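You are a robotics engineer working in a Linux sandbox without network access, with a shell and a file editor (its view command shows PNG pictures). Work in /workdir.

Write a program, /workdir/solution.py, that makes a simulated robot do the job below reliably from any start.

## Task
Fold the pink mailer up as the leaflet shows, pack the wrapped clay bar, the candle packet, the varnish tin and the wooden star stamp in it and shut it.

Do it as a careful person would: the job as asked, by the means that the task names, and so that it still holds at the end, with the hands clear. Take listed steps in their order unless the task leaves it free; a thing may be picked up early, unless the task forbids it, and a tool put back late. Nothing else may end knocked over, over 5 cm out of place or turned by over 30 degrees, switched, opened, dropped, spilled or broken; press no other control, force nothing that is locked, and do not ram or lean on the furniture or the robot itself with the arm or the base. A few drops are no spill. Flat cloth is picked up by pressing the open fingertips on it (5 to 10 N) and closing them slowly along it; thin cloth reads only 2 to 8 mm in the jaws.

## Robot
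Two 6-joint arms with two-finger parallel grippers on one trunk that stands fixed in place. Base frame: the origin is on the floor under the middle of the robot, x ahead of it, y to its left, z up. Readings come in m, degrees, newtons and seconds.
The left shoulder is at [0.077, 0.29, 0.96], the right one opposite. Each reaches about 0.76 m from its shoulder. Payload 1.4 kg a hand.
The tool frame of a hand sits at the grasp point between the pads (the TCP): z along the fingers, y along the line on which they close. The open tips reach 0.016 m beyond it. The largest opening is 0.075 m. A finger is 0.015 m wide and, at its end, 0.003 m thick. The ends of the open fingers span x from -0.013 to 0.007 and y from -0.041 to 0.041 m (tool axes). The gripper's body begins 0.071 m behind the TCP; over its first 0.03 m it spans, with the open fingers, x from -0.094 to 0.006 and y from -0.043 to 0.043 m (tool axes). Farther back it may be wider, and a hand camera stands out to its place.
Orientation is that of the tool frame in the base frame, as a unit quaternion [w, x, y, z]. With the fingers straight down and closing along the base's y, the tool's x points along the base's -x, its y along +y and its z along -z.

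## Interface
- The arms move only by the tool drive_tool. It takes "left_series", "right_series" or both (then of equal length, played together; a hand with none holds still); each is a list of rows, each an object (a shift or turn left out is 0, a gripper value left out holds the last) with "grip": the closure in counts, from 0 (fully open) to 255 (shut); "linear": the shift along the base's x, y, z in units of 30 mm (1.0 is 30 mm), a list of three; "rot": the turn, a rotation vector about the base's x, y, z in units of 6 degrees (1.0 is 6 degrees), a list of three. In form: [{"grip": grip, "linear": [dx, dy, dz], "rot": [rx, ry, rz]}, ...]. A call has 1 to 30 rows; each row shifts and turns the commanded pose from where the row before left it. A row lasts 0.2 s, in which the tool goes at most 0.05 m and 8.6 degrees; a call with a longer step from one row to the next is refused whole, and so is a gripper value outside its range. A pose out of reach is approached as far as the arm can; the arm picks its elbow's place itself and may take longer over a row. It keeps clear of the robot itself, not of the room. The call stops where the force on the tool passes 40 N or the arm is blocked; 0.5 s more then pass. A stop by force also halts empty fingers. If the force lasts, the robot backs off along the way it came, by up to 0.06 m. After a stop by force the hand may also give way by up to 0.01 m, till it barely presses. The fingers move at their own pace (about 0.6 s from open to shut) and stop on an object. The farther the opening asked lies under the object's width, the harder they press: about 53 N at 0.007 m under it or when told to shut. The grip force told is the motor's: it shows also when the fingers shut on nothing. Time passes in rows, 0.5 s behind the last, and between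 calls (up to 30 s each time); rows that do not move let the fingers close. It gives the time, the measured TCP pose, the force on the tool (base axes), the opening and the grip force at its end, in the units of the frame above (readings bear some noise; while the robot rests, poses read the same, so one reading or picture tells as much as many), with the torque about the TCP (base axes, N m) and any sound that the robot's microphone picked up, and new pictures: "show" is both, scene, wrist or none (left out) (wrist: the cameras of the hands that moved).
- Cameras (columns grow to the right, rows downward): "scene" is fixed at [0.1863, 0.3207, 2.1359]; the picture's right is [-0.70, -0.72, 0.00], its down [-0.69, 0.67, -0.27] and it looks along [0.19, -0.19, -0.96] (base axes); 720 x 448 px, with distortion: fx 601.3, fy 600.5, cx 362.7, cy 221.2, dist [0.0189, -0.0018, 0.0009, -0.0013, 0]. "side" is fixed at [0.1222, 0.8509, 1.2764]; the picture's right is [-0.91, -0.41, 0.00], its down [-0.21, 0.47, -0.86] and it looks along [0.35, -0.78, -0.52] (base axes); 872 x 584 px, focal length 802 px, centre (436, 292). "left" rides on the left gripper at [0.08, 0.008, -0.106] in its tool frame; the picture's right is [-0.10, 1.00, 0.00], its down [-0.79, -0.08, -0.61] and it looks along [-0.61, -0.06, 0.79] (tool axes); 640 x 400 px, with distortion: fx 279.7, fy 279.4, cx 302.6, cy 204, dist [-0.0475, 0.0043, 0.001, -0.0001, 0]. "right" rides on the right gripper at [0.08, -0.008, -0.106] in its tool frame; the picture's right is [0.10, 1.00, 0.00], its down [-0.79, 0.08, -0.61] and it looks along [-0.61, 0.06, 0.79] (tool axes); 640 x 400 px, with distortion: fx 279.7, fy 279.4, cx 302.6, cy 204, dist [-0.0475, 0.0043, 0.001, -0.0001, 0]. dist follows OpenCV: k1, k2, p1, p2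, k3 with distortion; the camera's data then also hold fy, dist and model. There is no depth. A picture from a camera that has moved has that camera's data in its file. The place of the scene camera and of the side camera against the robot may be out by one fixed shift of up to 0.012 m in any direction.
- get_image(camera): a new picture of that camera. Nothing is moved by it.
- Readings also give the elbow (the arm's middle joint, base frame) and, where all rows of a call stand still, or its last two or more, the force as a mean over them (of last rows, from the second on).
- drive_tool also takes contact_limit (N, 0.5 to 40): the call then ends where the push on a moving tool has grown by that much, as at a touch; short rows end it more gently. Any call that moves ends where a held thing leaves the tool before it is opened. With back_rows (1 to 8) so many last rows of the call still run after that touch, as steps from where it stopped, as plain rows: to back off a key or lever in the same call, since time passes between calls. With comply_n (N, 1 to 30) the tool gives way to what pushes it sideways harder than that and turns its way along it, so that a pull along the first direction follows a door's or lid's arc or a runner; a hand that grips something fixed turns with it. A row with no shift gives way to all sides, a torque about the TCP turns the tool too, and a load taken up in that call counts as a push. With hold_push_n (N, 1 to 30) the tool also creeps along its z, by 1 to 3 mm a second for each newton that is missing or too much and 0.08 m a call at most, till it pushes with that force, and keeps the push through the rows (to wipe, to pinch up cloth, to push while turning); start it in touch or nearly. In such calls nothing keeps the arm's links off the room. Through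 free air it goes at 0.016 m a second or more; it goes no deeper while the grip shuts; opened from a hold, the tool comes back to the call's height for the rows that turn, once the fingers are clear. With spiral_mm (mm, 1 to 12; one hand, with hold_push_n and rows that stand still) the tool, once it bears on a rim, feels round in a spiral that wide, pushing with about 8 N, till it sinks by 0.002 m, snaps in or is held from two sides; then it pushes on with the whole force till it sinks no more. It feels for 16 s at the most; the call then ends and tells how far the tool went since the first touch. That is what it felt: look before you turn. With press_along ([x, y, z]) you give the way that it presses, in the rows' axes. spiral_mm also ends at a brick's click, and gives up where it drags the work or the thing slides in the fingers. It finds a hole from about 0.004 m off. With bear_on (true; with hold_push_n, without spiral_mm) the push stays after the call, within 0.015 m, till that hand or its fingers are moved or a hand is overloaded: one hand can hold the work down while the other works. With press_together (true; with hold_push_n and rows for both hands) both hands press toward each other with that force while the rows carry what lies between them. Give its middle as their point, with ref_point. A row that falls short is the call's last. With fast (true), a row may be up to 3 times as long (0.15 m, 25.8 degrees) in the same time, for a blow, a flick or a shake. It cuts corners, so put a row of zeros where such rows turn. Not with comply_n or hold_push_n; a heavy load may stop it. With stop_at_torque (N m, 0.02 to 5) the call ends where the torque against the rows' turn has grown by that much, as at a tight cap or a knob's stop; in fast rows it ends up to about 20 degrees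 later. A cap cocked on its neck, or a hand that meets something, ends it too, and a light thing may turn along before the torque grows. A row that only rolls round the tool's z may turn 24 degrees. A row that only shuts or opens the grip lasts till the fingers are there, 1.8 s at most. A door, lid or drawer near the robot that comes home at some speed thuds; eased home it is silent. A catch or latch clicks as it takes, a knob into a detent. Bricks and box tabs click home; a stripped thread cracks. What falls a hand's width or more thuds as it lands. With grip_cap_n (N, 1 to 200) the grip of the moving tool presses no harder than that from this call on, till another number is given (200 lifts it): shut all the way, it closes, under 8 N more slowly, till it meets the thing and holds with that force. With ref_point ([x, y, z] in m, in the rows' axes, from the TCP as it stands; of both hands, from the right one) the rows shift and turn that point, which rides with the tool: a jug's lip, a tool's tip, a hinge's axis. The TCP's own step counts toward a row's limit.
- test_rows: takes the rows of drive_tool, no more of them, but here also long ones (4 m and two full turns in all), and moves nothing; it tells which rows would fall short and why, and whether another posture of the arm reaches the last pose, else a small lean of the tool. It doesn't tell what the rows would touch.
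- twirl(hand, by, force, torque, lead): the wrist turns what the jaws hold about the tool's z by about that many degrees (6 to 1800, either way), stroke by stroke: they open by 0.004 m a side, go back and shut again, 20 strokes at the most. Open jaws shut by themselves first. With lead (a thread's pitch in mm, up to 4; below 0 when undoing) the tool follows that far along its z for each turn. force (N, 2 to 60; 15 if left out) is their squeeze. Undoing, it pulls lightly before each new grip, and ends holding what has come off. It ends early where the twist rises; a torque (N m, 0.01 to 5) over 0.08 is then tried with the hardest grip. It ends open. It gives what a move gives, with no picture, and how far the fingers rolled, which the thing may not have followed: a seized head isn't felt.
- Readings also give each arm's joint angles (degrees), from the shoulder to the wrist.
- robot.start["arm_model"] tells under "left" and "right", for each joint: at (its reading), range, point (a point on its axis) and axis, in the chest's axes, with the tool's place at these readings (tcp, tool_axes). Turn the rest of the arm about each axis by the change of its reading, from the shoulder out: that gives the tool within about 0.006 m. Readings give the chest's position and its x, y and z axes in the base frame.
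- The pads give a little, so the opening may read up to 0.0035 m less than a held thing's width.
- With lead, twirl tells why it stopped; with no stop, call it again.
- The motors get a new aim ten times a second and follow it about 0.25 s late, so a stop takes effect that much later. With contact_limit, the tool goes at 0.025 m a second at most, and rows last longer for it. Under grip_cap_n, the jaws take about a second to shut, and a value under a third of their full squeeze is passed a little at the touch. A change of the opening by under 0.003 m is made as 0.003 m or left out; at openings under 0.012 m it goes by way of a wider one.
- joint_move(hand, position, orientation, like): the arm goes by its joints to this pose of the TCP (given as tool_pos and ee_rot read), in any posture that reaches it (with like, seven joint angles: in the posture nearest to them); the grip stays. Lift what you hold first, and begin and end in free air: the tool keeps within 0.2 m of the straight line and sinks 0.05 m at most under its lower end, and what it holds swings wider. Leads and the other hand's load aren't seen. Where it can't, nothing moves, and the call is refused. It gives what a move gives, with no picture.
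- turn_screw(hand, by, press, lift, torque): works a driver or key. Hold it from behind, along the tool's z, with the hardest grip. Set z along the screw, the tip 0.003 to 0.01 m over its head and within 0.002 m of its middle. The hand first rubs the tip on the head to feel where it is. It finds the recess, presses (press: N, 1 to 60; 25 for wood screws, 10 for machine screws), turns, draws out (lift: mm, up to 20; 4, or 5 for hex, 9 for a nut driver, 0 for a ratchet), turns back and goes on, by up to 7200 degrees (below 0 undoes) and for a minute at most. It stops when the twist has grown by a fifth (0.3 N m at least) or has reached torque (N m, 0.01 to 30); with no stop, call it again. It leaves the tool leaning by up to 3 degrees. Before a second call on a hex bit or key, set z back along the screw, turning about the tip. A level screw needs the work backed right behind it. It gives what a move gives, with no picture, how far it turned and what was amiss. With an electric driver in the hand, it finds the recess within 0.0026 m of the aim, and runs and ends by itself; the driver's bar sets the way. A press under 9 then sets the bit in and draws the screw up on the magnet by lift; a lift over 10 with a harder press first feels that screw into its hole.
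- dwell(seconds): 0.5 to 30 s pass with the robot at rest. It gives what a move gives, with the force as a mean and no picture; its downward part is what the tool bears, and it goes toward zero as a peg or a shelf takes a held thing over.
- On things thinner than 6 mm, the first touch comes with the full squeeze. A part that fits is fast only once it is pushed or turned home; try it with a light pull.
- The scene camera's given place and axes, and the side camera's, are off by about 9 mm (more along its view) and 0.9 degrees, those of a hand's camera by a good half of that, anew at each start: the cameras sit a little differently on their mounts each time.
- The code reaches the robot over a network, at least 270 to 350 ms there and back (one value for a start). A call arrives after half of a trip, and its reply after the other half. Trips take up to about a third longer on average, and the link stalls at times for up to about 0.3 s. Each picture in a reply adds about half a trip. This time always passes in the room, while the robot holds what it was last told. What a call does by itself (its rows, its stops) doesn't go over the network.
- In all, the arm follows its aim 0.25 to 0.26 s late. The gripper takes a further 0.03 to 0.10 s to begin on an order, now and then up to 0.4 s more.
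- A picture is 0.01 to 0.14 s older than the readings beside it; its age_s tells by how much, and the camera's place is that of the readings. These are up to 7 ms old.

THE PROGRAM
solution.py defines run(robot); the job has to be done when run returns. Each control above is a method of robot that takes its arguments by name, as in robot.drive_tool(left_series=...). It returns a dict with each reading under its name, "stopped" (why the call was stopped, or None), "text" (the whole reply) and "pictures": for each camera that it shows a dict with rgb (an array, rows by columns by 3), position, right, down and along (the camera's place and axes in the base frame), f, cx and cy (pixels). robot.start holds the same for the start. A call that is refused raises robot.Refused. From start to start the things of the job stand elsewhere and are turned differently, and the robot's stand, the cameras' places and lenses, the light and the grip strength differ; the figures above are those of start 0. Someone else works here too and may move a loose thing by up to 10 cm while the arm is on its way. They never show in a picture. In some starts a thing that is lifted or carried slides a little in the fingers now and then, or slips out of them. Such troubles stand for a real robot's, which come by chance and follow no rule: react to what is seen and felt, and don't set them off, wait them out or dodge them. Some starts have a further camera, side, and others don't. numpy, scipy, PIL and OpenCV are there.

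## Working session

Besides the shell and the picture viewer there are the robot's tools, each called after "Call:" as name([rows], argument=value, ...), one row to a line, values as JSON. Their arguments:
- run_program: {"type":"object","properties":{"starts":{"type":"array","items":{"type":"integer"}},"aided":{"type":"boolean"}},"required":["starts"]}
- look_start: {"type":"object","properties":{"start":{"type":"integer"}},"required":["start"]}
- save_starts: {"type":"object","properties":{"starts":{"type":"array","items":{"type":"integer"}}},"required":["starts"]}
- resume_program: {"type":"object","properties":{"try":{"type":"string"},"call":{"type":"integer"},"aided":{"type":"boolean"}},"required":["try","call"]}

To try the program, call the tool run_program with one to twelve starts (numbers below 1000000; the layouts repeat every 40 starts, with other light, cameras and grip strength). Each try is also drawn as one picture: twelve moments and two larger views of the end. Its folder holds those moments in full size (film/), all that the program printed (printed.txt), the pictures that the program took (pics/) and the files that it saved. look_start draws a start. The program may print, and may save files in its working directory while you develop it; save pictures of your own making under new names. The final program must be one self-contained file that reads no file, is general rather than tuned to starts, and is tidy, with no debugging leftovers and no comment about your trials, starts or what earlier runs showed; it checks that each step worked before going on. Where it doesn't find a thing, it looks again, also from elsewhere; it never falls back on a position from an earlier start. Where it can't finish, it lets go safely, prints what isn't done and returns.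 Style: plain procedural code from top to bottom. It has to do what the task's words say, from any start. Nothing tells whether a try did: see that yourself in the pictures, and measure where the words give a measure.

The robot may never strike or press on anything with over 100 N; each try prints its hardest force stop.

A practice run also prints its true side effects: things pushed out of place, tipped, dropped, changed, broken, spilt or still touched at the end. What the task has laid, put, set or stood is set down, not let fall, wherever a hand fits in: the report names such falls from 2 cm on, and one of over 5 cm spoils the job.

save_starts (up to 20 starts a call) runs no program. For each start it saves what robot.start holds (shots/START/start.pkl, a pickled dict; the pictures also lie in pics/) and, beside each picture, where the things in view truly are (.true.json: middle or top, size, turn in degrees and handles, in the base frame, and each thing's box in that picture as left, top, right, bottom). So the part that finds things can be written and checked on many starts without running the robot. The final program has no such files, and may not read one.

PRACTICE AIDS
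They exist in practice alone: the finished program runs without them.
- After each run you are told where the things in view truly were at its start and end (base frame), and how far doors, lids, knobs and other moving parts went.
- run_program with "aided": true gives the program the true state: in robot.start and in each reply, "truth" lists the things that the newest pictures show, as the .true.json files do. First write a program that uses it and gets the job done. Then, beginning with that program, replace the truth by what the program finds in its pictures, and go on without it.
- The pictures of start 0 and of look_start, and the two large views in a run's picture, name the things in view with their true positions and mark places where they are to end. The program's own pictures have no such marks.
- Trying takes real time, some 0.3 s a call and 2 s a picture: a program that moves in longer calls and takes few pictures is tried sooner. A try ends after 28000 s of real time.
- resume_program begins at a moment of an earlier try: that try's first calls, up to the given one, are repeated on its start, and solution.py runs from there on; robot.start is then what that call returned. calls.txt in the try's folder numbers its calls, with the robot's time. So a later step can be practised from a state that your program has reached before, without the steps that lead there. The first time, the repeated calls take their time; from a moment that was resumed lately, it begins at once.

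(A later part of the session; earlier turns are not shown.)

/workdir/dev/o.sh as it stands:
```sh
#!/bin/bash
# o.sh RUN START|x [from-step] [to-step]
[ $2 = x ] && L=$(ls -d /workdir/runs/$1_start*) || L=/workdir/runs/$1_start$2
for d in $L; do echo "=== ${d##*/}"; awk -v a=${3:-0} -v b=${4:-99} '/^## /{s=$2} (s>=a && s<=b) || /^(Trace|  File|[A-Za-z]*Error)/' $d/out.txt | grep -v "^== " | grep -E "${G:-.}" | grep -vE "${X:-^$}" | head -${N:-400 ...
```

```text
truly, at the start (base frame, m): pink mailer middle [0.294, -0.054, 0.741], turned -72.0 degrees; wrapped clay bar middle [0.468, 0.155, 0.749], turned 5.0 degrees; pink mailer inside top [0.298, -0.052, 0.743], turned -72.0 degrees; candle packet middle [0.313, 0.243, 0.749], turned -18.0 degrees; varnish tin middle [0.263, -0.362, 0.749], turned -39.0 degrees; wooden star stamp middle [0.411, -0.451, 0.749], turned 145.0 degrees; pink mailer left outer wall middle [0.257, 0.064, 0.741], turned to 0.0 degrees (shut 90.0, open 0.0); pink mailer left wall top middle [0.247, 0.095, 0.741], turned to -0.0 degrees (shut 90.0, open 0.0); pink mailer right inner wall middle [0.351, -0.233, 0.742], turned to 0.0 degrees (shut 90.0, open 0.0); pink mailer right wall top middle [0.341, -0.202, 0.742], turned to 0.0 degrees (shut 90.0, open 0.0); pink mailer left back ear middle [0.34, 0.081, 0.742], turned to 0.0 degrees (shut 90.0, open 0.0); pink mailer left inner wall middle [0.237, 0.126, 0.741], turned to -0.0 degrees (shut 90.0, open 0.0); pink mailer right front ear middle [0.248, -0.189, 0.741], turned to -0.0 degrees (shut 90.0, open 0.0); pink mailer right outer wall middle [0.331, -0.171, 0.741], turned to 0.0 degrees (shut 90.0, open 0.0); pink mailer left front ear middle [0.178, 0.03, 0.741], turned to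 -0.0 degrees (shut 90.0, open 0.0); pink mailer back wall middle [0.376, -0.028, 0.741], turned to -0.0 degrees (shut 90.0, open 0.0)
truly, at the end (base frame, m): pink mailer middle [0.417, 0.002, 0.741], turned -67.0 degrees; wrapped clay bar middle [0.423, 0.039, 0.752], turned 114.0 degrees; pink mailer inside top [0.42, 0.003, 0.743], turned -67.0 degrees; candle packet middle [0.386, 0.021, 0.752], turned 109.0 degrees; varnish tin middle [0.453, -0.031, 0.752], turned 48.0 degrees; wooden star stamp middle [0.403, -0.05, 0.752], turned -158.0 degrees
truly, parts that move: pink mailer left outer wall turns from 90 (shut) to 0 (open) degrees: 0 at the start, 0 to 90.4 on the way, 89.5 at the end; pink mailer left wall top turns from 90 (shut) to 0 (open) degrees: -0 at the start, -0 to 99.5 on the way, 88.1 at the end; pink mailer right inner wall turns from 90 (shut) to 0 (open) degrees: 0 at the start, 0 to 110.6 on the way, 91.6 at the end; pink mailer right wall top turns from 90 (shut) to 0 (open) degrees: 0 at the start, 0 to 99.4 on the way, 87.7 at the end; pink mailer left back ear turns from 90 (shut) to 0 (open) degrees: 0 at the start, -1.3 to 151.4 on the way, 89.5 at the end; pink mailer left inner wall turns from 90 (shut) to 0 (open) degrees: -0 at the start, -0 to 111.1 on the way, 91.2 at the end; pink mailer right front ear turns from 90 (shut) to 0 (open) degrees: -0 at the start, -15.8 to 172 on the way, 89.5 at the end; pink mailer right outer wall turns from 90 (shut) to 0 (open) degrees: 0 at the start, 0 to 90.4 on the way, 89.5 at the end

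start 105: the program ran to its end; ended at 1419 s after 766 calls; force stops 0; side effects: none; picture: runs/093_start105/film.png
truly, at the start (base frame, m): pink mailer middle [0.369, -0.062, 0.741], turned -17.0 degrees; wrapped clay bar middle [0.212, 0.202, 0.749], turned -49.0 degrees; pink mailer inside top [0.37, -0.058, 0.743], turned -17.0 degrees; candle packet middle [0.29, 0.377, 0.749], turned -154.0 degrees; varnish tin middle [0.378, -0.442, 0.749], turned -126.0 degrees; wooden star stamp middle [0.385, -0.265, 0.749], turned 66.0 degrees; pink mailer left back ear middle [0.283, 0.053, 0.741], turned to 0.0 degrees (shut 90.0, open 0.0); pink mailer front wall middle [0.343, -0.144, 0.741], turned to 0.0 degrees (shut 90.0, open 0.0); pink mailer left outer wall middle [0.251, -0.026, 0.741], turned to -0.0 degrees (shut 90.0, open 0.0); pink mailer left wall top middle [0.219, -0.016, 0.741], turned to 0.0 degrees (shut 90.0, open 0.0); pink mailer left inner wall middle [0.189, -0.007, 0.741], turned to 0.0 degrees (shut 90.0, open 0.0); pink mailer left lid wing middle [0.319, 0.132, 0.741], turned to 0.0 degrees (shut 90.0, open 0.0); pink mailer right front ear middle [0.454, -0.176, 0.741], turned to -0.0 degrees (shut 90.0, open 0.0); pink mailer back wall middle [0.394, 0.021, 0.741], turned to -0.0 degrees (shut 90.0, open 0.0); pink mailer left front ear middle [0.234, -0.109, 0.741], turned to -0.0 degrees (shut 90.0, open 0.0); pink mailer lid middle [0.418, 0.101, 0.741], turned to -0.0 degrees (shut 90.0, open 0.0)
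truly, at the end (base frame, m): pink mailer middle [0.43, 0.015, 0.741], turned -90.0 degrees; wrapped clay bar middle [0.448, 0.043, 0.752], turned -90.0 degrees; pink mailer inside top [0.434, 0.015, 0.743], turned -90.0 degrees; candle packet middle [0.404, 0.04, 0.758], turned -90.0 degrees; varnish tin middle [0.378, -0.442, 0.749], turned -126.0 degrees; wooden star stamp middle [0.428, -0.356, 0.749], turned 125.0 degrees; roller hand crank middle [0.344, 0.689, 0.761], turned -82.0 degrees; roller side plate middle [0.46, 0.719, 0.758], turned -90.0 degrees; cheek rest middle [0.46, 0.715, 0.746], turned -90.0 degrees
truly, parts that move: pink mailer left back ear turns from 90 (shut) to 0 (open) degrees: 0 at the start, -1.4 to 152.8 on the way, 89.5 at the end; pink mailer front wall turns from 90 (shut) to 0 (open) degrees: 0 at the start, 0 to 143.1 on the way, 89.4 at the end; pink mailer left outer wall turns from 90 (shut) to 0 (open) degrees: -0 at the start, -0 to 90.4 on the way, 89.5 at the end; pink mailer left wall top turns from 90 (shut) to 0 (open) degrees: 0 at the start, 0 to 99.5 on the way, 88.8 at the end; pink mailer left inner wall turns from 90 (shut) to 0 (open) degrees: 0 at the start, 0 to 109.2 on the way, 90.5 at the end; pink mailer left lid wing turns from 90 (shut) to 0 (open) degrees: 0 at the start, 0 to 0.1 on the way, 0.1 at the end; pink mailer right front ear turns from 90 (shut) to 0 (open) degrees: -0 at the start, -17.9 to 172 on the way, 89.5 at the end; pink mailer back wall turns from 90 (shut) to 0 (open) degrees: -0 at the start, -0 to 141.2 on the way, 89.2 at the end

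start 106: the program ran to its end; ended at 1078 s after 520 calls; force stops 0; side effects: none; picture: runs/093_start106/film.png
truly, at the start (base frame, m): pink mailer middle [0.386, -0.062, 0.741], turned -104.0 degrees; wrapped clay bar middle [0.35, 0.214, 0.749], turned -166.0 degrees; pink mailer inside top [0.39, -0.063, 0.743], turned -104.0 degrees; candle packet middle [0.539, 0.119, 0.749], turned -176.0 degrees; varnish tin middle [0.47, -0.339, 0.749], turned 107.0 degrees; wooden star stamp middle [0.568, -0.314, 0.749], turned 101.0 degrees; pink mailer left front ear middle [0.332, 0.07, 0.741], turned to -0.0 degrees (shut 90.0, open 0.0); pink mailer left outer wall middle [0.416, 0.057, 0.741], turned to -0.0 degrees (shut 90.0, open 0.0); pink mailer left wall top middle [0.424, 0.089, 0.741], turned to 0.0 degrees (shut 90.0, open 0.0); pink mailer left inner wall middle [0.432, 0.121, 0.741], turned to 0.0 degrees (shut 90.0, open 0.0); pink mailer front wall middle [0.303, -0.041, 0.741], turned to 0.0 degrees (shut 90.0, open 0.0); pink mailer left back ear middle [0.496, 0.029, 0.741], turned to 0.0 degrees (shut 90.0, open 0.0); pink mailer back wall middle [0.47, -0.083, 0.741], turned to -0.0 degrees (shut 90.0, open 0.0); pink mailer right front ear middle [0.276, -0.153, 0.741], turned to -0.0 degrees (shut 90.0, open 0.0); pink mailer right outer wall middle [0.357, -0.181, 0.741], turned to -0.0 degrees (shut 90.0, open 0.0); pink mailer left lid wing middle [0.577, -0.003, 0.741], turned to 0.0 degrees (shut 90.0, open 0.0)
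truly, at the end (base frame, m): pink mailer middle [0.429, -0.004, 0.741], turned -92.0 degrees; wrapped clay bar middle [0.403, 0.384, 0.749], turned -121.0 degrees; pink mailer inside top [0.433, -0.004, 0.743], turned -92.0 degrees; candle packet middle [0.522, 0.365, 0.749], turned -127.0 degrees; varnish tin middle [0.47, -0.339, 0.749], turned 107.0 degrees; wooden star stamp middle [0.39, -0.396, 0.749], turned 118.0 degrees; roller hand crank middle [0.444, 0.638, 0.761], turned -82.0 degrees; pink mailer right inner wall middle [0.422, -0.169, 0.803], turned to 0.5 degrees (shut 90.0, open 0.0); pink mailer left inner wall middle [0.436, 0.163, 0.802], turned to 0.9 degrees (shut 90.0, open 0.0); pink mailer right wall top middle [0.423, -0.145, 0.782], turned to 0.8 degrees (shut 90.0, open 0.0); roller side plate middle [0.56, 0.669, 0.758], turned -90.0 degrees; cheek rest middle [0.56, 0.665, 0.746], turned -90.0 degrees; pink mailer left wall top middle [0.435, 0.138, 0.781], turned to 0.8 degrees (shut 90.0, open 0.0); pink mailer right outer wall middle [0.424, -0.12, 0.761], turned to 40.1 degrees (shut 90.0, open 0.0)
truly, parts that move: pink mailer left front ear turns from 90 (shut) to 0 (open) degrees: -0 at the start, -19.2 to 172 on the way, 92.4 at the end; pink mailer left outer wall turns from 90 (shut) to 0 (open) degrees: -0 at the start, -0 to 86.6 on the way, 38.8 at the end; pink mailer left wall top turns from 90 (shut) to 0 (open) degrees: 0 at the start, 0 to 8.3 on the way, 0.8 at the end; pink mailer left inner wall turns from 90 (shut) to 0 (open) degrees: 0 at the start, 0 to 7.3 on the way, 0.9 at the end; pink mailer front wall turns from 90 (shut) to 0 (open) degrees: 0 at the start, -0.4 to 143.5 on the way, 79.1 at the end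; pink mailer left back ear turns from 90 (shut) to 0 (open) degrees: 0 at the start, -0.8 to 147.9 on the way, 78.1 at the end; pink mailer back wall turns from 90 (shut) to 0 (open) degrees: -0 at the start, -0 to 139.6 on the way, 67 at the end; pink mailer right front ear turns from 90 (shut) to 0 (open) degrees: -0 at the start, -19.2 to 172 on the way, 90.2 at the end

start 108: the program ran to its end; ended at 1399 s after 727 calls; force stops 1, the hardest at 40 N; side effects: none; picture: runs/093_start108/film.png
truly, at the start (base frame, m): pink mailer middle [0.454, -0.072, 0.741], turned 24.0 degrees; wrapped clay bar middle [0.645, 0.224, 0.749], turned -123.0 degrees; pink mailer inside top [0.452, -0.068, 0.743], turned 24.0 degrees; candle packet middle [0.487, 0.376, 0.749], turned 13.0 degrees; varnish tin middle [0.592, -0.219, 0.749], turned 82.0 degrees; wooden star stamp middle [0.47, -0.333, 0.749], turned -48.0 degrees; pink mailer left front ear middle [0.382, -0.195, 0.741], turned to -0.0 degrees (shut 90.0, open 0.0); pink mailer left wall top middle [0.311, -0.134, 0.741], turned to -0.0 degrees (shut 90.0, open 0.0); pink mailer left outer wall middle [0.341, -0.121, 0.741], turned to -0.0 degrees (shut 90.0, open 0.0); pink mailer left inner wall middle [0.281, -0.147, 0.741], turned to -0.0 degrees (shut 90.0, open 0.0); pink mailer front wall middle [0.488, -0.15, 0.741], turned to 0.0 degrees (shut 90.0, open 0.0); pink mailer left back ear middle [0.314, -0.04, 0.741], turned to 0.0 degrees (shut 90.0, open 0.0); roller hand crank middle [0.494, 0.739, 0.761], turned -82.0 degrees; pink mailer back wall middle [0.419, 0.007, 0.741], turned to -0.0 degrees (shut 90.0, open 0.0); pink mailer right front ear middle [0.593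, -0.104, 0.741], turned to -0.0 degrees (shut 90.0, open 0.0); pink mailer left lid wing middle [0.29, 0.044, 0.741], turned to 0.0 degrees (shut 90.0, open 0.0)
truly, at the end (base frame, m): pink mailer middle [0.416, -0.046, 0.741], turned -66.0 degrees; wrapped clay bar middle [0.431, -0.004, 0.752], turned -65.0 degrees; pink mailer inside top [0.42, -0.045, 0.743], turned -66.0 degrees; candle packet middle [0.385, -0.024, 0.752], turned 114.0 degrees; varnish tin middle [0.465, -0.073, 0.752], turned 144.0 degrees; wooden star stamp middle [0.417, -0.093, 0.752], turned 115.0 degrees; roller hand crank middle [0.494, 0.739, 0.761], turned -82.0 degrees; pink mailer right front ear middle [0.424, -0.142, 0.77], turned to 89.5 degrees (shut 90.0, open 0.0); pink mailer right wall top middle [0.453, -0.129, 0.801], turned to 88.2 degrees (shut 90.0, open 0.0)
truly, parts that move: pink mailer left front ear turns from 90 (shut) to 0 (open) degrees: -0 at the start, -16 to 172 on the way, 89.5 at the end; pink mailer left wall top turns from 90 (shut) to 0 (open) degrees: -0 at the start, -0.1 to 99.4 on the way, 88.8 at the end; pink mailer left outer wall turns from 90 (shut) to 0 (open) degrees: -0 at the start, -0 to 90.4 on the way, 89.5 at the end; pink mailer left inner wall turns from 90 (shut) to 0 (open) degrees: -0 at the start, -0 to 105.5 on the way, 90.5 at the end; pink mailer front wall turns from 90 (shut) to 0 (open) degrees: 0 at the start, 0 to 142.8 on the way, 89.4 at the end; pink mailer left back ear turns from 90 (shut) to 0 (open) degrees: 0 at the start, -8.9 to 151 on the way, 89.5 at the end; pink mailer back wall turns from 90 (shut) to 0 (open) degrees: -0 at the start, -0 to 141.7 on the way, 90.9 at the end; pink mailer right front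 ear turns from 90 (shut) to 0 (open) degrees: -0 at the start, -16 to 172 on the way, 89.5 at the end

start 110: the program ran to its end; ended at 1294 s after 654 calls; force stops 0; side effects: none; picture: runs/093_start110/film.png
truly, at the start (base frame, m): pink mailer middle [0.462, -0.069, 0.741], turned 147.0 degrees; wrapped clay bar middle [0.428, 0.216, 0.749], turned -23.0 degrees; pink mailer inside top [0.46, -0.073, 0.743], turned 147.0 degrees; candle packet middle [0.339, 0.2, 0.749], turned 89.0 degrees; varnish tin middle [0.665, -0.344, 0.749], turned 127.0 degrees; wooden star stamp middle [0.427, -0.48, 0.749], turned -126.0 degrees; pink mailer right inner wall middle [0.304, 0.033, 0.741], turned to 0.0 degrees (shut 90.0, open 0.0); pink mailer right wall top middle [0.331, 0.015, 0.741], turned to 0.0 degrees (shut 90.0, open 0.0); pink mailer tuck flap middle [0.326, -0.28, 0.741], turned to -0.0 degrees (shut 90.0, open 0.0); pink mailer lid middle [0.369, -0.212, 0.741], turned to -0.0 degrees (shut 90.0, open 0.0); pink mailer right outer wall middle [0.359, -0.002, 0.741], turned to -0.0 degrees (shut 90.0, open 0.0); pink mailer right lid wing middle [0.282, -0.157, 0.741], turned to 0.0 degrees (shut 90.0, open 0.0); pink mailer right back ear middle [0.32, -0.078, 0.741], turned to 0.0 degrees (shut 90.0, open 0.0); pink mailer right front ear middle [0.412, 0.064, 0.741], turned to -0.0 degrees (shut 90.0, open 0.0); pink mailer back wall middle [0.415, -0.142, 0.741], turned to -0.0 degrees (shut 90.0, open 0.0); pink mailer left lid wing middle [0.456, -0.269, 0.741], turned to 0.0 degrees (shut 90.0, open 0.0)
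truly, at the end (base frame, m): pink mailer middle [0.427, 0.004, 0.741], turned -68.0 degrees; wrapped clay bar middle [0.444, 0.043, 0.752], turned 112.0 degrees; pink mailer inside top [0.431, 0.006, 0.743], turned -68.0 degrees; candle packet middle [0.398, 0.025, 0.752], turned -68.0 degrees; varnish tin middle [0.464, -0.028, 0.752], turned -165.0 degrees; wooden star stamp middle [0.415, -0.045, 0.752], turned -69.0 degrees; roller side plate middle [0.56, 0.619, 0.758], turned -90.0 degrees; cheek rest middle [0.56, 0.615, 0.746], turned -90.0 degrees
truly, parts that move: pink mailer right inner wall turns from 90 (shut) to 0 (open) degrees: 0 at the start, 0 to 103.3 on the way, 89 at the end; pink mailer right wall top turns from 90 (shut) to 0 (open) degrees: 0 at the start, -0.1 to 99.5 on the way, 90.3 at the end; pink mailer tuck flap turns from 90 (shut) to 0 (open) degrees: -0 at the start, -3.8 to 129.7 on the way, 88.1 at the end; pink mailer lid turns from 90 (shut) to 0 (open) degrees: -0 at the start, -60.2 to 91.5 on the way, 91.5 at the end; pink mailer right outer wall turns from 90 (shut) to 0 (open) degrees: -0 at the start, -0 to 90.4 on the way, 89.5 at the end; pink mailer right lid wing turns from 90 (shut) to 0 (open) degrees: 0 at the start, 0 to 172 on the way, 99.9 at the end; pink mailer right back ear turns from 90 (shut) to 0 (open) degrees: 0 at the start, -7.4 to 151.9 on the way, 89.5 at the end; pink mailer right front ear turns from 90 (shut) to 0 (open) degrees: -0 at the start, -10.4 to 172 on the way, 89.5 at the end

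start 111: the program ran to its end; ended at 1539 s after 802 calls; force stops 1, the hardest at 40 N; side effects: none; picture: runs/093_start111/film.png
truly, at the start (base frame, m): pink mailer middle [0.474, -0.033, 0.741], turned -122.0 degrees; wrapped clay bar middle [0.362, 0.157, 0.749], turned -53.0 degrees; pink mailer inside top [0.478, -0.035, 0.743], turned -122.0 degrees; candle packet middle [0.522, 0.235, 0.749], turned -115.0 degrees; varnish tin middle [0.362, -0.322, 0.749], turned 34.0 degrees; wooden star stamp middle [0.658, -0.295, 0.749], turned 22.0 degrees; pink mailer right inner wall middle [0.374, -0.192, 0.741], turned to 0.0 degrees (shut 90.0, open 0.0); pink mailer right wall top middle [0.391, -0.164, 0.741], turned to 0.0 degrees (shut 90.0, open 0.0); pink mailer right outer wall middle [0.408, -0.137, 0.741], turned to -0.0 degrees (shut 90.0, open 0.0); pink mailer right back ear middle [0.484, -0.175, 0.741], turned to 0.0 degrees (shut 90.0, open 0.0); pink mailer right front ear middle [0.341, -0.084, 0.741], turned to -0.0 degrees (shut 90.0, open 0.0); pink mailer front wall middle [0.402, 0.013, 0.741], turned to 0.0 degrees (shut 90.0, open 0.0); pink mailer right lid wing middle [0.563, -0.212, 0.741], turned to 0.0 degrees (shut 90.0, open 0.0); pink mailer left front ear middle [0.464, 0.11, 0.741], turned to -0.0 degrees (shut 90.0, open 0.0); pink mailer back wall middle [0.547, -0.079, 0.741], turned to -0.0 degrees (shut 90.0, open 0.0); pink mailer left outer wall middle [0.54, 0.071, 0.741], turned to -0.0 degrees (shut 90.0, open 0.0)
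truly, at the end (base frame, m): pink mailer middle [0.414, -0.054, 0.741], turned -68.0 degrees; wrapped clay bar middle [0.425, -0.014, 0.752], turned 112.0 degrees; pink mailer inside top [0.418, -0.052, 0.743], turned -68.0 degrees; candle packet middle [0.375, -0.033, 0.752], turned -71.0 degrees; varnish tin middle [0.456, -0.083, 0.752], turned 103.0 degrees; wooden star stamp middle [0.407, -0.103, 0.752], turned 22.0 degrees; roller hand crank middle [0.494, 0.588, 0.761], turned -82.0 degrees; pink mailer right front ear middle [0.419, -0.149, 0.77], turned to 89.5 degrees (shut 90.0, open 0.0); pink mailer right wall top middle [0.448, -0.137, 0.801], turned to 89.4 degrees (shut 90.0, open 0.0); pink mailer right outer wall middle [0.449, -0.14, 0.771], turned to 89.5 degrees (shut 90.0, open 0.0); pink mailer right inner wall middle [0.447, -0.134, 0.772], turned to 89.9 degrees (shut 90.0, open 0.0); roller side plate middle [0.61, 0.619, 0.758], turned -90.0 degrees; pink mailer right lid wing middle [0.444, -0.126, 0.777], turned to 99.8 degrees (shut 90.0, open 0.0)
truly, parts that move: pink mailer right inner wall turns from 90 (shut) to 0 (open) degrees: 0 at the start, 0 to 105.7 on the way, 89.9 at the end; pink mailer right wall top turns from 90 (shut) to 0 (open) degrees: 0 at the start, 0 to 99.4 on the way, 89.4 at the end; pink mailer right outer wall turns from 90 (shut) to 0 (open) degrees: -0 at the start, -0 to 90.4 on the way, 89.5 at the end; pink mailer right back ear turns from 90 (shut) to 0 (open) degrees: 0 at the start, -2.5 to 148.7 on the way, 89.5 at the end; pink mailer right front ear turns from 90 (shut) to 0 (open) degrees: -0 at the start, -2.8 to 172 on the way, 89.5 at the end; pink mailer front wall turns from 90 (shut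) to 0 (open) degrees: 0 at the start, -0.3 to 135.9 on the way, 89.4 at the end; pink mailer right lid wing turns from 90 (shut) to 0 (open) degrees: 0 at the start, 0 to 172 on the way, 99.8 at the end; pink mailer left front ear turns from 90 (shut) to 0 (open) degrees: -0 at the start, -2.8 to 167.3 on the way, 89.5 at the end

start 112: the program ran to its end; ended at 994 s after 488 calls; force stops 0; side effects: none; picture: runs/093_start112/film.png
truly, at the start (base frame, m): pink mailer middle [0.361, -0.179, 0.741], turned -6.0 degrees; wrapped clay bar middle [0.277, 0.112, 0.749], turned 166.0 degrees; pink mailer inside top [0.361, -0.175, 0.743], turned -6.0 degrees; candle packet middle [0.369, 0.177, 0.749], turned 19.0 degrees; varnish tin middle [0.287, -0.373, 0.749], turned 93.0 degrees; wooden star stamp middle [0.392, -0.37, 0.749], turned -113.0 degrees; pink mailer front wall middle [0.351, -0.265, 0.741], turned to 0.0 degrees (shut 90.0, open 0.0); pink mailer left lid wing middle [0.277, 0.002, 0.741], turned to 0.0 degrees (shut 90.0, open 0.0); pink mailer left front ear middle [0.237, -0.251, 0.741], turned to -0.0 degrees (shut 90.0, open 0.0); pink mailer right front ear middle [0.466, -0.276, 0.741], turned to -0.0 degrees (shut 90.0, open 0.0); pink mailer left back ear middle [0.256, -0.083, 0.741], turned to 0.0 degrees (shut 90.0, open 0.0); pink mailer lid middle [0.38, -0.01, 0.741], turned to -0.0 degrees (shut 90.0, open 0.0); pink mailer tuck flap middle [0.388, 0.07, 0.741], turned to -0.0 degrees (shut 90.0, open 0.0); pink mailer left outer wall middle [0.239, -0.166, 0.741], turned to -0.0 degrees (shut 90.0, open 0.0); pink mailer right outer wall middle [0.483, -0.193, 0.741], turned to -0.0 degrees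 (shut 90.0, open 0.0); pink mailer back wall middle [0.37, -0.094, 0.741], turned to -0.0 degrees (shut 90.0, open 0.0)
truly, at the end (base frame, m): pink mailer middle [0.427, -0.009, 0.741], turned -88.0 degrees; wrapped clay bar middle [0.325, 0.372, 0.749], turned 152.0 degrees; pink mailer inside top [0.431, -0.009, 0.743], turned -88.0 degrees; candle packet middle [0.419, 0.351, 0.749], turned 54.0 degrees; varnish tin middle [0.287, -0.373, 0.749], turned 93.0 degrees; wooden star stamp middle [0.392, -0.37, 0.749], turned -113.0 degrees; roller side plate middle [0.46, 0.619, 0.758], turned -90.0 degrees; pink mailer left inner wall middle [0.421, 0.16, 0.798], turned to 0.3 degrees (shut 90.0, open 0.0); pink mailer right inner wall middle [0.433, -0.174, 0.804], turned to 0.9 degrees (shut 90.0, open 0.0); pink mailer left wall top middle [0.422, 0.135, 0.779], turned to 0.5 degrees (shut 90.0, open 0.0); pink mailer right wall top middle [0.432, -0.15, 0.782], turned to 0.9 degrees (shut 90.0, open 0.0)
truly, parts that move: pink mailer front wall turns from 90 (shut) to 0 (open) degrees: 0 at the start, 0 to 143.6 on the way, 78.5 at the end; pink mailer left lid wing turns from 90 (shut) to 0 (open) degrees: 0 at the start, 0 to 0.2 on the way, 0.1 at the end; pink mailer left front ear turns from 90 (shut) to 0 (open) degrees: -0 at the start, -19.3 to 172 on the way, 88.8 at the end; pink mailer right front ear turns from 90 (shut) to 0 (open) degrees: -0 at the start, -19.3 to 169.9 on the way, 90.3 at the end; pink mailer left back ear turns from 90 (shut) to 0 (open) degrees: 0 at the start, -1 to 144.9 on the way, 59.8 at the end; pink mailer lid turns from 90 (shut) to 0 (open) degrees: -0 at the start, -61 to 19.8 on the way, -29.6 at the end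; pink mailer tuck flap turns from 90 (shut) to 0 (open) degrees: -0 at the start, -4.7 to 3.9 on the way, 1.2 at the end; pink mailer left outer wall turns from 90 (shut) to 0 (open) degrees: -0 at the start, -0 to 84 on the way, 36.3 at the end

start 113: the program ran to its end; ended at 1278 s after 653 calls; force stops 1, the hardest at 40 N; side effects: none; picture: runs/093_start113/film.png
truly, at the start (base frame, m): pink mailer middle [0.293, -0.08, 0.741], turned -114.0 degrees; wrapped clay bar middle [0.501, 0.096, 0.749], turned 178.0 degrees; pink mailer inside top [0.297, -0.082, 0.743], turned -114.0 degrees; candle packet middle [0.234, 0.137, 0.749], turned 53.0 degrees; varnish tin middle [0.434, -0.481, 0.749], turned -30.0 degrees; wooden star stamp middle [0.277, -0.452, 0.749], turned 58.0 degrees; pink mailer left front ear middle [0.262, 0.059, 0.741], turned to -0.0 degrees (shut 90.0, open 0.0); pink mailer left outer wall middle [0.343, 0.033, 0.741], turned to -0.0 degrees (shut 90.0, open 0.0); pink mailer front wall middle [0.215, -0.046, 0.741], turned to 0.0 degrees (shut 90.0, open 0.0); pink mailer left wall top middle [0.356, 0.063, 0.741], turned to 0.0 degrees (shut 90.0, open 0.0); pink mailer left inner wall middle [0.369, 0.092, 0.741], turned to 0.0 degrees (shut 90.0, open 0.0); pink mailer left back ear middle [0.417, -0.009, 0.741], turned to 0.0 degrees (shut 90.0, open 0.0); pink mailer back wall middle [0.372, -0.115, 0.741], turned to -0.0 degrees (shut 90.0, open 0.0); pink mailer right front ear middle [0.169, -0.151, 0.741], turned to -0.0 degrees (shut 90.0, open 0.0); pink mailer right back ear middle [0.325, -0.219, 0.741], turned to 0.0 degrees (shut 90.0, open 0.0); pink mailer right wall top middle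 [0.231, -0.223, 0.741], turned to 0.0 degrees (shut 90.0, open 0.0)
truly, at the end (base frame, m): pink mailer middle [0.438, -0.005, 0.741], turned -69.0 degrees; wrapped clay bar middle [0.449, 0.035, 0.752], turned -68.0 degrees; pink mailer inside top [0.441, -0.003, 0.743], turned -69.0 degrees; candle packet middle [0.405, 0.017, 0.752], turned 113.0 degrees; varnish tin middle [0.473, -0.038, 0.752], turned 23.0 degrees; wooden star stamp middle [0.429, -0.055, 0.752], turned -158.0 degrees; roller hand crank middle [0.344, 0.539, 0.761], turned -82.0 degrees; roller side plate middle [0.46, 0.569, 0.758], turned -90.0 degrees; cheek rest middle [0.46, 0.565, 0.746], turned -90.0 degrees
truly, parts that move: pink mailer left front ear turns from 90 (shut) to 0 (open) degrees: -0 at the start, -17 to 172 on the way, 89.5 at the end; pink mailer left outer wall turns from 90 (shut) to 0 (open) degrees: -0 at the start, -0 to 90.4 on the way, 89.5 at the end; pink mailer front wall turns from 90 (shut) to 0 (open) degrees: 0 at the start, 0 to 142.8 on the way, 89.4 at the end; pink mailer left wall top turns from 90 (shut) to 0 (open) degrees: 0 at the start, -0.2 to 99.4 on the way, 88.7 at the end; pink mailer left inner wall turns from 90 (shut) to 0 (open) degrees: 0 at the start, 0 to 105.9 on the way, 90.6 at the end; pink mailer left back ear turns from 90 (shut) to 0 (open) degrees: 0 at the start, -2.7 to 148 on the way, 89.5 at the end; pink mailer back wall turns from 90 (shut) to 0 (open) degrees: -0 at the start, -0.2 to 141.8 on the way, 90.9 at the end; pink mailer right front ear turns from 90 (shut) to 0 (open) degrees: -0 at the start, -17 to 172 on the way, 89.5 at the end

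start 114: the program ran to its end; ended at 225 s after 120 calls; force stops 0; side effects: none; picture: runs/093_start114/film.png
truly, at the start (base frame, m): pink mailer middle [0.398, -0.14, 0.741], turned 112.0 degrees; wrapped clay bar middle [0.228, 0.063, 0.749], turned 17.0 degrees; pink mailer inside top [0.394, -0.141, 0.743], turned 112.0 degrees; candle packet middle [0.425, 0.251, 0.749], turned 96.0 degrees; varnish tin middle [0.399, -0.43, 0.749], turned 113.0 degrees; wooden star stamp middle [0.258, -0.416, 0.749], turned 106.0 degrees; pink mailer right inner wall middle [0.328, 0.035, 0.741], turned to 0.0 degrees (shut 90.0, open 0.0); pink mailer right wall top middle [0.34, 0.005, 0.741], turned to 0.0 degrees (shut 90.0, open 0.0); pink mailer right back ear middle [0.277, -0.064, 0.741], turned to 0.0 degrees (shut 90.0, open 0.0); pink mailer right outer wall middle [0.352, -0.026, 0.741], turned to -0.0 degrees (shut 90.0, open 0.0); pink mailer left lid wing middle [0.277, -0.299, 0.741], turned to 0.0 degrees (shut 90.0, open 0.0); pink mailer left back ear middle [0.361, -0.278, 0.741], turned to 0.0 degrees (shut 90.0, open 0.0); pink mailer right lid wing middle [0.2, -0.107, 0.741], turned to 0.0 degrees (shut 90.0, open 0.0); pink mailer lid middle [0.239, -0.203, 0.741], turned to -0.0 degrees (shut 90.0, open 0.0); pink mailer back wall middle [0.318, -0.172, 0.741], turned to -0.0 degrees (shut 90.0, open 0.0); pink mailer right front ear middle [0.434, -0.002, 0.741], turned to -0.0 degrees (shut 90.0, open 0.0)
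truly, at the end (base frame, m): pink mailer middle [0.398, -0.14, 0.741], turned 112.0 degrees; wrapped clay bar middle [0.228, 0.063, 0.749], turned 17.0 degrees; pink mailer inside top [0.394, -0.141, 0.743], turned 112.0 degrees; candle packet middle [0.425, 0.251, 0.749], turned 96.0 degrees; varnish tin middle [0.399, -0.43, 0.749], turned 113.0 degrees; wooden star stamp middle [0.258, -0.416, 0.749], turned 106.0 degrees; pink mailer left lid wing middle [0.277, -0.299, 0.741], turned to 0.0 degrees (shut 90.0, open 0.0); pink mailer left back ear middle [0.361, -0.278, 0.741], turned to 0.0 degrees (shut 90.0, open 0.0); pink mailer tuck flap middle [0.164, -0.233, 0.741], turned to -0.0 degrees (shut 90.0, open 0.0); pink mailer left inner wall middle [0.467, -0.315, 0.741], turned to 0.0 degrees (shut 90.0, open 0.0); pink mailer lid middle [0.239, -0.203, 0.741], turned to -0.0 degrees (shut 90.0, open 0.0); pink mailer left wall top middle [0.455, -0.285, 0.741], turned to 0.0 degrees (shut 90.0, open 0.0); pink mailer left outer wall middle [0.443, -0.254, 0.741], turned to -0.0 degrees (shut 90.0, open 0.0); pink mailer back wall middle [0.318, -0.172, 0.741], turned to -0.0 degrees (shut 90.0, open 0.0); pink mailer left front ear middle [0.519, -0.215, 0.741], turned to -0.0 degrees (shut 90.0, open 0.0); pink mailer right lid wing middle [0.2, -0.107, 0.741], turned to 0.0 degrees (shut 90.0, open 0.0)
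truly, parts that move: pink mailer right inner wall turns from 90 (shut) to 0 (open) degrees: 0 at the start, 0 to 0 on the way, 0 at the end; pink mailer right wall top turns from 90 (shut) to 0 (open) degrees: 0 at the start, 0 to 0 on the way, 0 at the end; pink mailer right back ear turns from 90 (shut) to 0 (open) degrees: 0 at the start, 0 to 0 on the way, 0 at the end; pink mailer right outer wall turns from 90 (shut) to 0 (open) degrees: -0 at the start, -0 to -0 on the way, -0 at the end; pink mailer left lid wing turns from 90 (shut) to 0 (open) degrees: 0 at the start, 0 to 0 on the way, 0 at the end; pink mailer left back ear turns from 90 (shut) to 0 (open) degrees: 0 at the start, 0 to 0 on the way, 0 at the end; pink mailer right lid wing turns from 90 (shut) to 0 (open) degrees: 0 at the start, 0 to 0 on the way, 0 at the end; pink mailer lid turns from 90 (shut) to 0 (open) degrees: -0 at the start, -0 to -0 on the way, -0 at the end
```

```bash
cd /workdir; G="Setback|   at|Not done|folded, packed|stopped|Trace|Error|SPOIL|END" dev/o.sh 093 x | cut -c1-190
```

```text
=== 093_start100
Setback: the jaws have missed the clay bar
 at clear_away:2227>park:1419>pick_up:1367
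 ! 166 drive_tool stopped in row 24 (left hand): the force on the tool passed its limit at 40 N 
Setback: a move was cut short: stopped in row 24 (left hand): the force on the tool passed its limit at 40 N 
 at lay_blank:2239>slide_blank:1585
Setback: the right grip does not ease
 at lock_side:1982>hold_by_ears:1968>clamp_ears:1887>grip_lightly:1876
Setback: the right grip does not ease
 at lock_side:1982>hold_by_ears:1968>clamp_ears:1887>grip_lightly:1876
Setback: the right grip does not ease
 at lock_side:1982>hold_by_ears:1968>clamp_ears:1887>grip_lightly:1876
Setback: the right grip does not ease
 at lock_side:1982>hold_by_ears:1968>clamp_ears:1887>grip_lightly:1876
stopped early
=== 093_start103
Setback: the jaws have missed the front wall
 at fold_ears:1853>hold_at_station:1794>hold_by_front:1762>pinch:1497
Setback: the left grip does not ease
 at lock_side:1997>squeeze_home:1930>grip_lightly:1876
Setback: the candle packet has slipped out of the jaws
 at pack:2252>put_in:1439>carry:1383
The mailer is folded, packed and shut.
[728] END | dM[3 2 0] 
=== 093_start104
Setback: the left grip does not ease
 at lock_side:1982>hold_by_ears:1968>clamp_ears:1887>grip_lightly:1876
 ! 433 drive_tool stopped in row 5 (left hand): the held thing left the tool
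The mailer is folded, packed and shut.
[678] END | dM[2 0 0] 
=== 093_start105
 ! 325 drive_tool stopped in row 6 (right hand): the held thing left the tool
 ! 367 drive_tool stopped in row 6 (left hand): the held thing left the tool
Setback: the candle packet is not in sight
 at pack:2254>look_for:1306
Setback: the candle packet is not in sight
 at pack:2245>look_for:1306
Setback: the candle packet is not in sight
 at pack:2245>look_for:1306
Setback: the candle packet is not in sight
 at pack:2245>look_for:1306
Setback: the candle packet is not in sight
 at pack:2245>look_for:1306
Not done: pack the candle packet; pack the varnish tin; pack the star stamp; see that all four things are in; fold the lid's flaps; shut the lid
[766] END | dM[0 1 0] 
=== 093_start106
Setback: the right grip does not ease
 at lock_side:1982>hold_by_ears:1968>clamp_ears:1887>grip_lightly:1876
Setback: the right grip does not ease
 at lock_side:1982>hold_by_ears:1968>clamp_ears:1887>grip_lightly:1876
Setback: the right grip does not ease
 at lock_side:1982>hold_by_ears:1968>clamp_ears:1887>grip_lightly:1876
Setback: the right grip does not ease
 at lock_side:1982>hold_by_ears:1968>clamp_ears:1887>grip_lightly:1876
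Setback: the right grip does not ease
 at lock_side:1982>hold_by_ears:1968>clamp_ears:1887>grip_lightly:1876
Not done: roll and lock the left wall; roll and lock the right wall; pack the clay bar; pack the candle packet; pack the varnish tin; pack the star stamp; see that all four things are in; fo
[520] END | dM[-3 3 1] RO=40
=== 093_start108
 ! 341 drive_tool stopped in row 4 (left hand): the force on the tool passed its limit at 40 N 
Setback: a move was cut short: stopped in row 4 (left hand): the force on the tool passed its limit at 40 N 
 at lock_side:1997>squeeze_home:1925
SPOILING
Setback: a call was refused: -5 is not a number from 0 to 255
 at shut_lid:2189>guide_tuck_in:2472>guide_tuck_in:2170>call:2329>call:309
The mailer is folded, packed and shut.
[725] END | dM[0 0 1] RFE=90 RT=88
=== 093_start110
Setback: the jaws have missed the candle packet
 at clear_away:2227>park:1419>pick_up:1367
 ! 406 drive_tool stopped in row 6 (right hand): the held thing left the tool
 ! 615 drive_tool stopped in row 3 (right hand): the held thing left the tool
 ! 627 drive_tool stopped in row 4 (right hand): the held thing left the tool
The mailer is folded, packed and shut.
[654] END | dM[-1 3 0] 
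=== 093_start111
 ! 371 drive_tool heard: click, click stopped in row 10 (left hand): the force on the tool passed its limit at 40 N 
Setback: a move was cut short: stopped in row 10 (left hand): the force on the tool passed its limit at 40 N 
 at lock_side:1997>squeeze_home:1932
 ! 407 drive_tool stopped in row 2 (right hand): the arm was blocked
Setback: a move was cut short: stopped in row 2 (right hand): the arm was blocked
 at lock_side:1982>hold_by_ears:1968>clamp_ears:1890
SPOILING
Setback: a call was refused: -12 is not a number from 0 to 255
 at shut_lid:2189>guide_tuck_in:2472>guide_tuck_in:2170>call:2329>call:309
 ! 767 drive_tool stopped in row 4 (right hand): the held thing left the tool
The mailer is folded, packed and shut.
[800] END | dM[4 3 -1] RFE=90 RO=90 RT=89 RI=90 RW=100
=== 093_start112
Setback: the jaws have missed the ears
 at lock_side:1982>hold_by_ears:1968>clamp_ears:1888
Setback: the left grip does not ease
 at lock_side:1982>hold_by_ears:1968>clamp_ears:1887>grip_lightly:1876
Setback: the left grip does not ease
 at lock_side:1982>hold_by_ears:1968>clamp_ears:1887>grip_lightly:1876
Setback: the left grip does not ease
 at lock_side:1982>hold_by_ears:1968>clamp_ears:1887>grip_lightly:1876
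Setback: the left grip does not ease
 at lock_side:1982>hold_by_ears:1968>clamp_ears:1887>grip_lightly:1876
Not done: roll and lock the right wall; roll and lock the left wall; pack the clay bar; pack the candle packet; pack the varnish tin; pack the star stamp; see that all four things are in; fo
[488] END | dM[-1 4 -2] 
=== 093_start113
 ! 112 drive_tool stopped in row 24 (left hand): the force on the tool passed its limit at 40 N 
Setback: a move was cut short: stopped in row 24 (left hand): the force on the tool passed its limit at 40 N 
 at lay_blank:2239>slide_blank:1585
 ! 620 drive_tool stopped in row 4 (right hand): the held thing left the tool
The mailer is folded, packed and shut.
[653] END | dM[2 0 0] 
=== 093_start114
Setback: there is no way to move the clay bar
 at clear_away:2227>park:1419>pick_up:1344>plan_parking:1415
Setback: there is no way to move the clay bar
 at clear_away:2227>park:1419>pick_up:1344>plan_parking:1415
Setback: there is no way to move the clay bar
 at clear_away:2227>park:1419>pick_up:1344>plan_parking:1415
Setback: there is no way to move the clay bar
 at clear_away:2227>park:1419>pick_up:1344>plan_parking:1415
Setback: there is no way to move the clay bar
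 at clear_away:2227>park:1419>pick_up:1344>plan_parking:1415
Not done: move the clay bar out of the way; move the candle packet out of the way; move the varnish tin out of the way; move the star stamp out of the way; lay the blank in reach; raise the 
[120] END | dM[1 0 0] 
=== 093_start99
 ! 226 drive_tool stopped in row 25 (left hand): the force on the tool passed its limit at 40 N 
Setback: a move was cut short: stopped in row 25 (left hand): the force on the tool passed its limit at 40 N 
 at raise_long_walls:1704
Setback: a pose that the job needs is out of reach
 at raise_long_walls:1699><genexpr>:257>leg_length:236>plan_leg:230
Setback: a pose that the job needs is out of reach
 at raise_long_walls:1699><genexpr>:257>leg_length:236>plan_leg:230
Setback: a pose that the job needs is out of reach
 at raise_long_walls:1704><genexpr>:257>leg_length:236>plan_leg:230
Setback: a pose that the job needs is out of reach
 at raise_long_walls:1704><genexpr>:257>leg_length:236>plan_leg:230
Not done: raise the front and back walls; fold the left ears in; fold the right ears in; roll and lock the left wall; roll and lock the right wall; pack the clay bar; pack the candle packet;
[345] END | dM[-3 10 -1] F=81 RFE=-6
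```

```bash
cd /workdir; ls; wc -l src/*; cat dev/o.sh; ls runs | tail -20
```

```text
ckpt
dev
pics
runs
shots
solution.py
src
src_ctx10
src_ctx12
src_ctx13
src_ctx5
src_ctx7
start0
tmp
   380 src/a_core.py
   217 src/a_shape.py
   260 src/b_see.py
   104 src/b_things.py
   310 src/c_survey.py
   171 src/c_things.py
   567 src/d_fold.py
   190 src/e_lid.py
   115 src/f_run.py
  2314 total
#!/bin/bash
# o.sh RUN START|x [from-step] [to-step]
[ $2 = x ] && L=$(ls -d /workdir/runs/$1_start*) || L=/workdir/runs/$1_start$2
for d in $L; do echo "=== ${d##*/}"; awk -v a=${3:-0} -v b=${4:-99} '/^## /{s=$2} (s>=a && s<=b) || /^(Trace|  File|[A-Za-z]*Error)/' $d/out.txt | grep -v "^== " | grep -E "${G:-.}" | grep -vE "${X:-^$}" | head -${N:-400} | sed -E 's/ +/ /g; s/\[ /[/g; s/; the commanded pose.*//; s/\(the readings.*//; s/\. /  /g; s/\.\]/]/g; s/ +/ /g; s/ t0 / /' | cut -c1-${W:-200}; done
092_start106
092_start108
092_start110
092_start111
092_start112
092_start113
092_start114
092_start99
093_start100
093_start103
093_start104
093_start105
093_start106
093_start108
093_start110
093_start111
093_start112
093_start113
093_start114
093_start99
```

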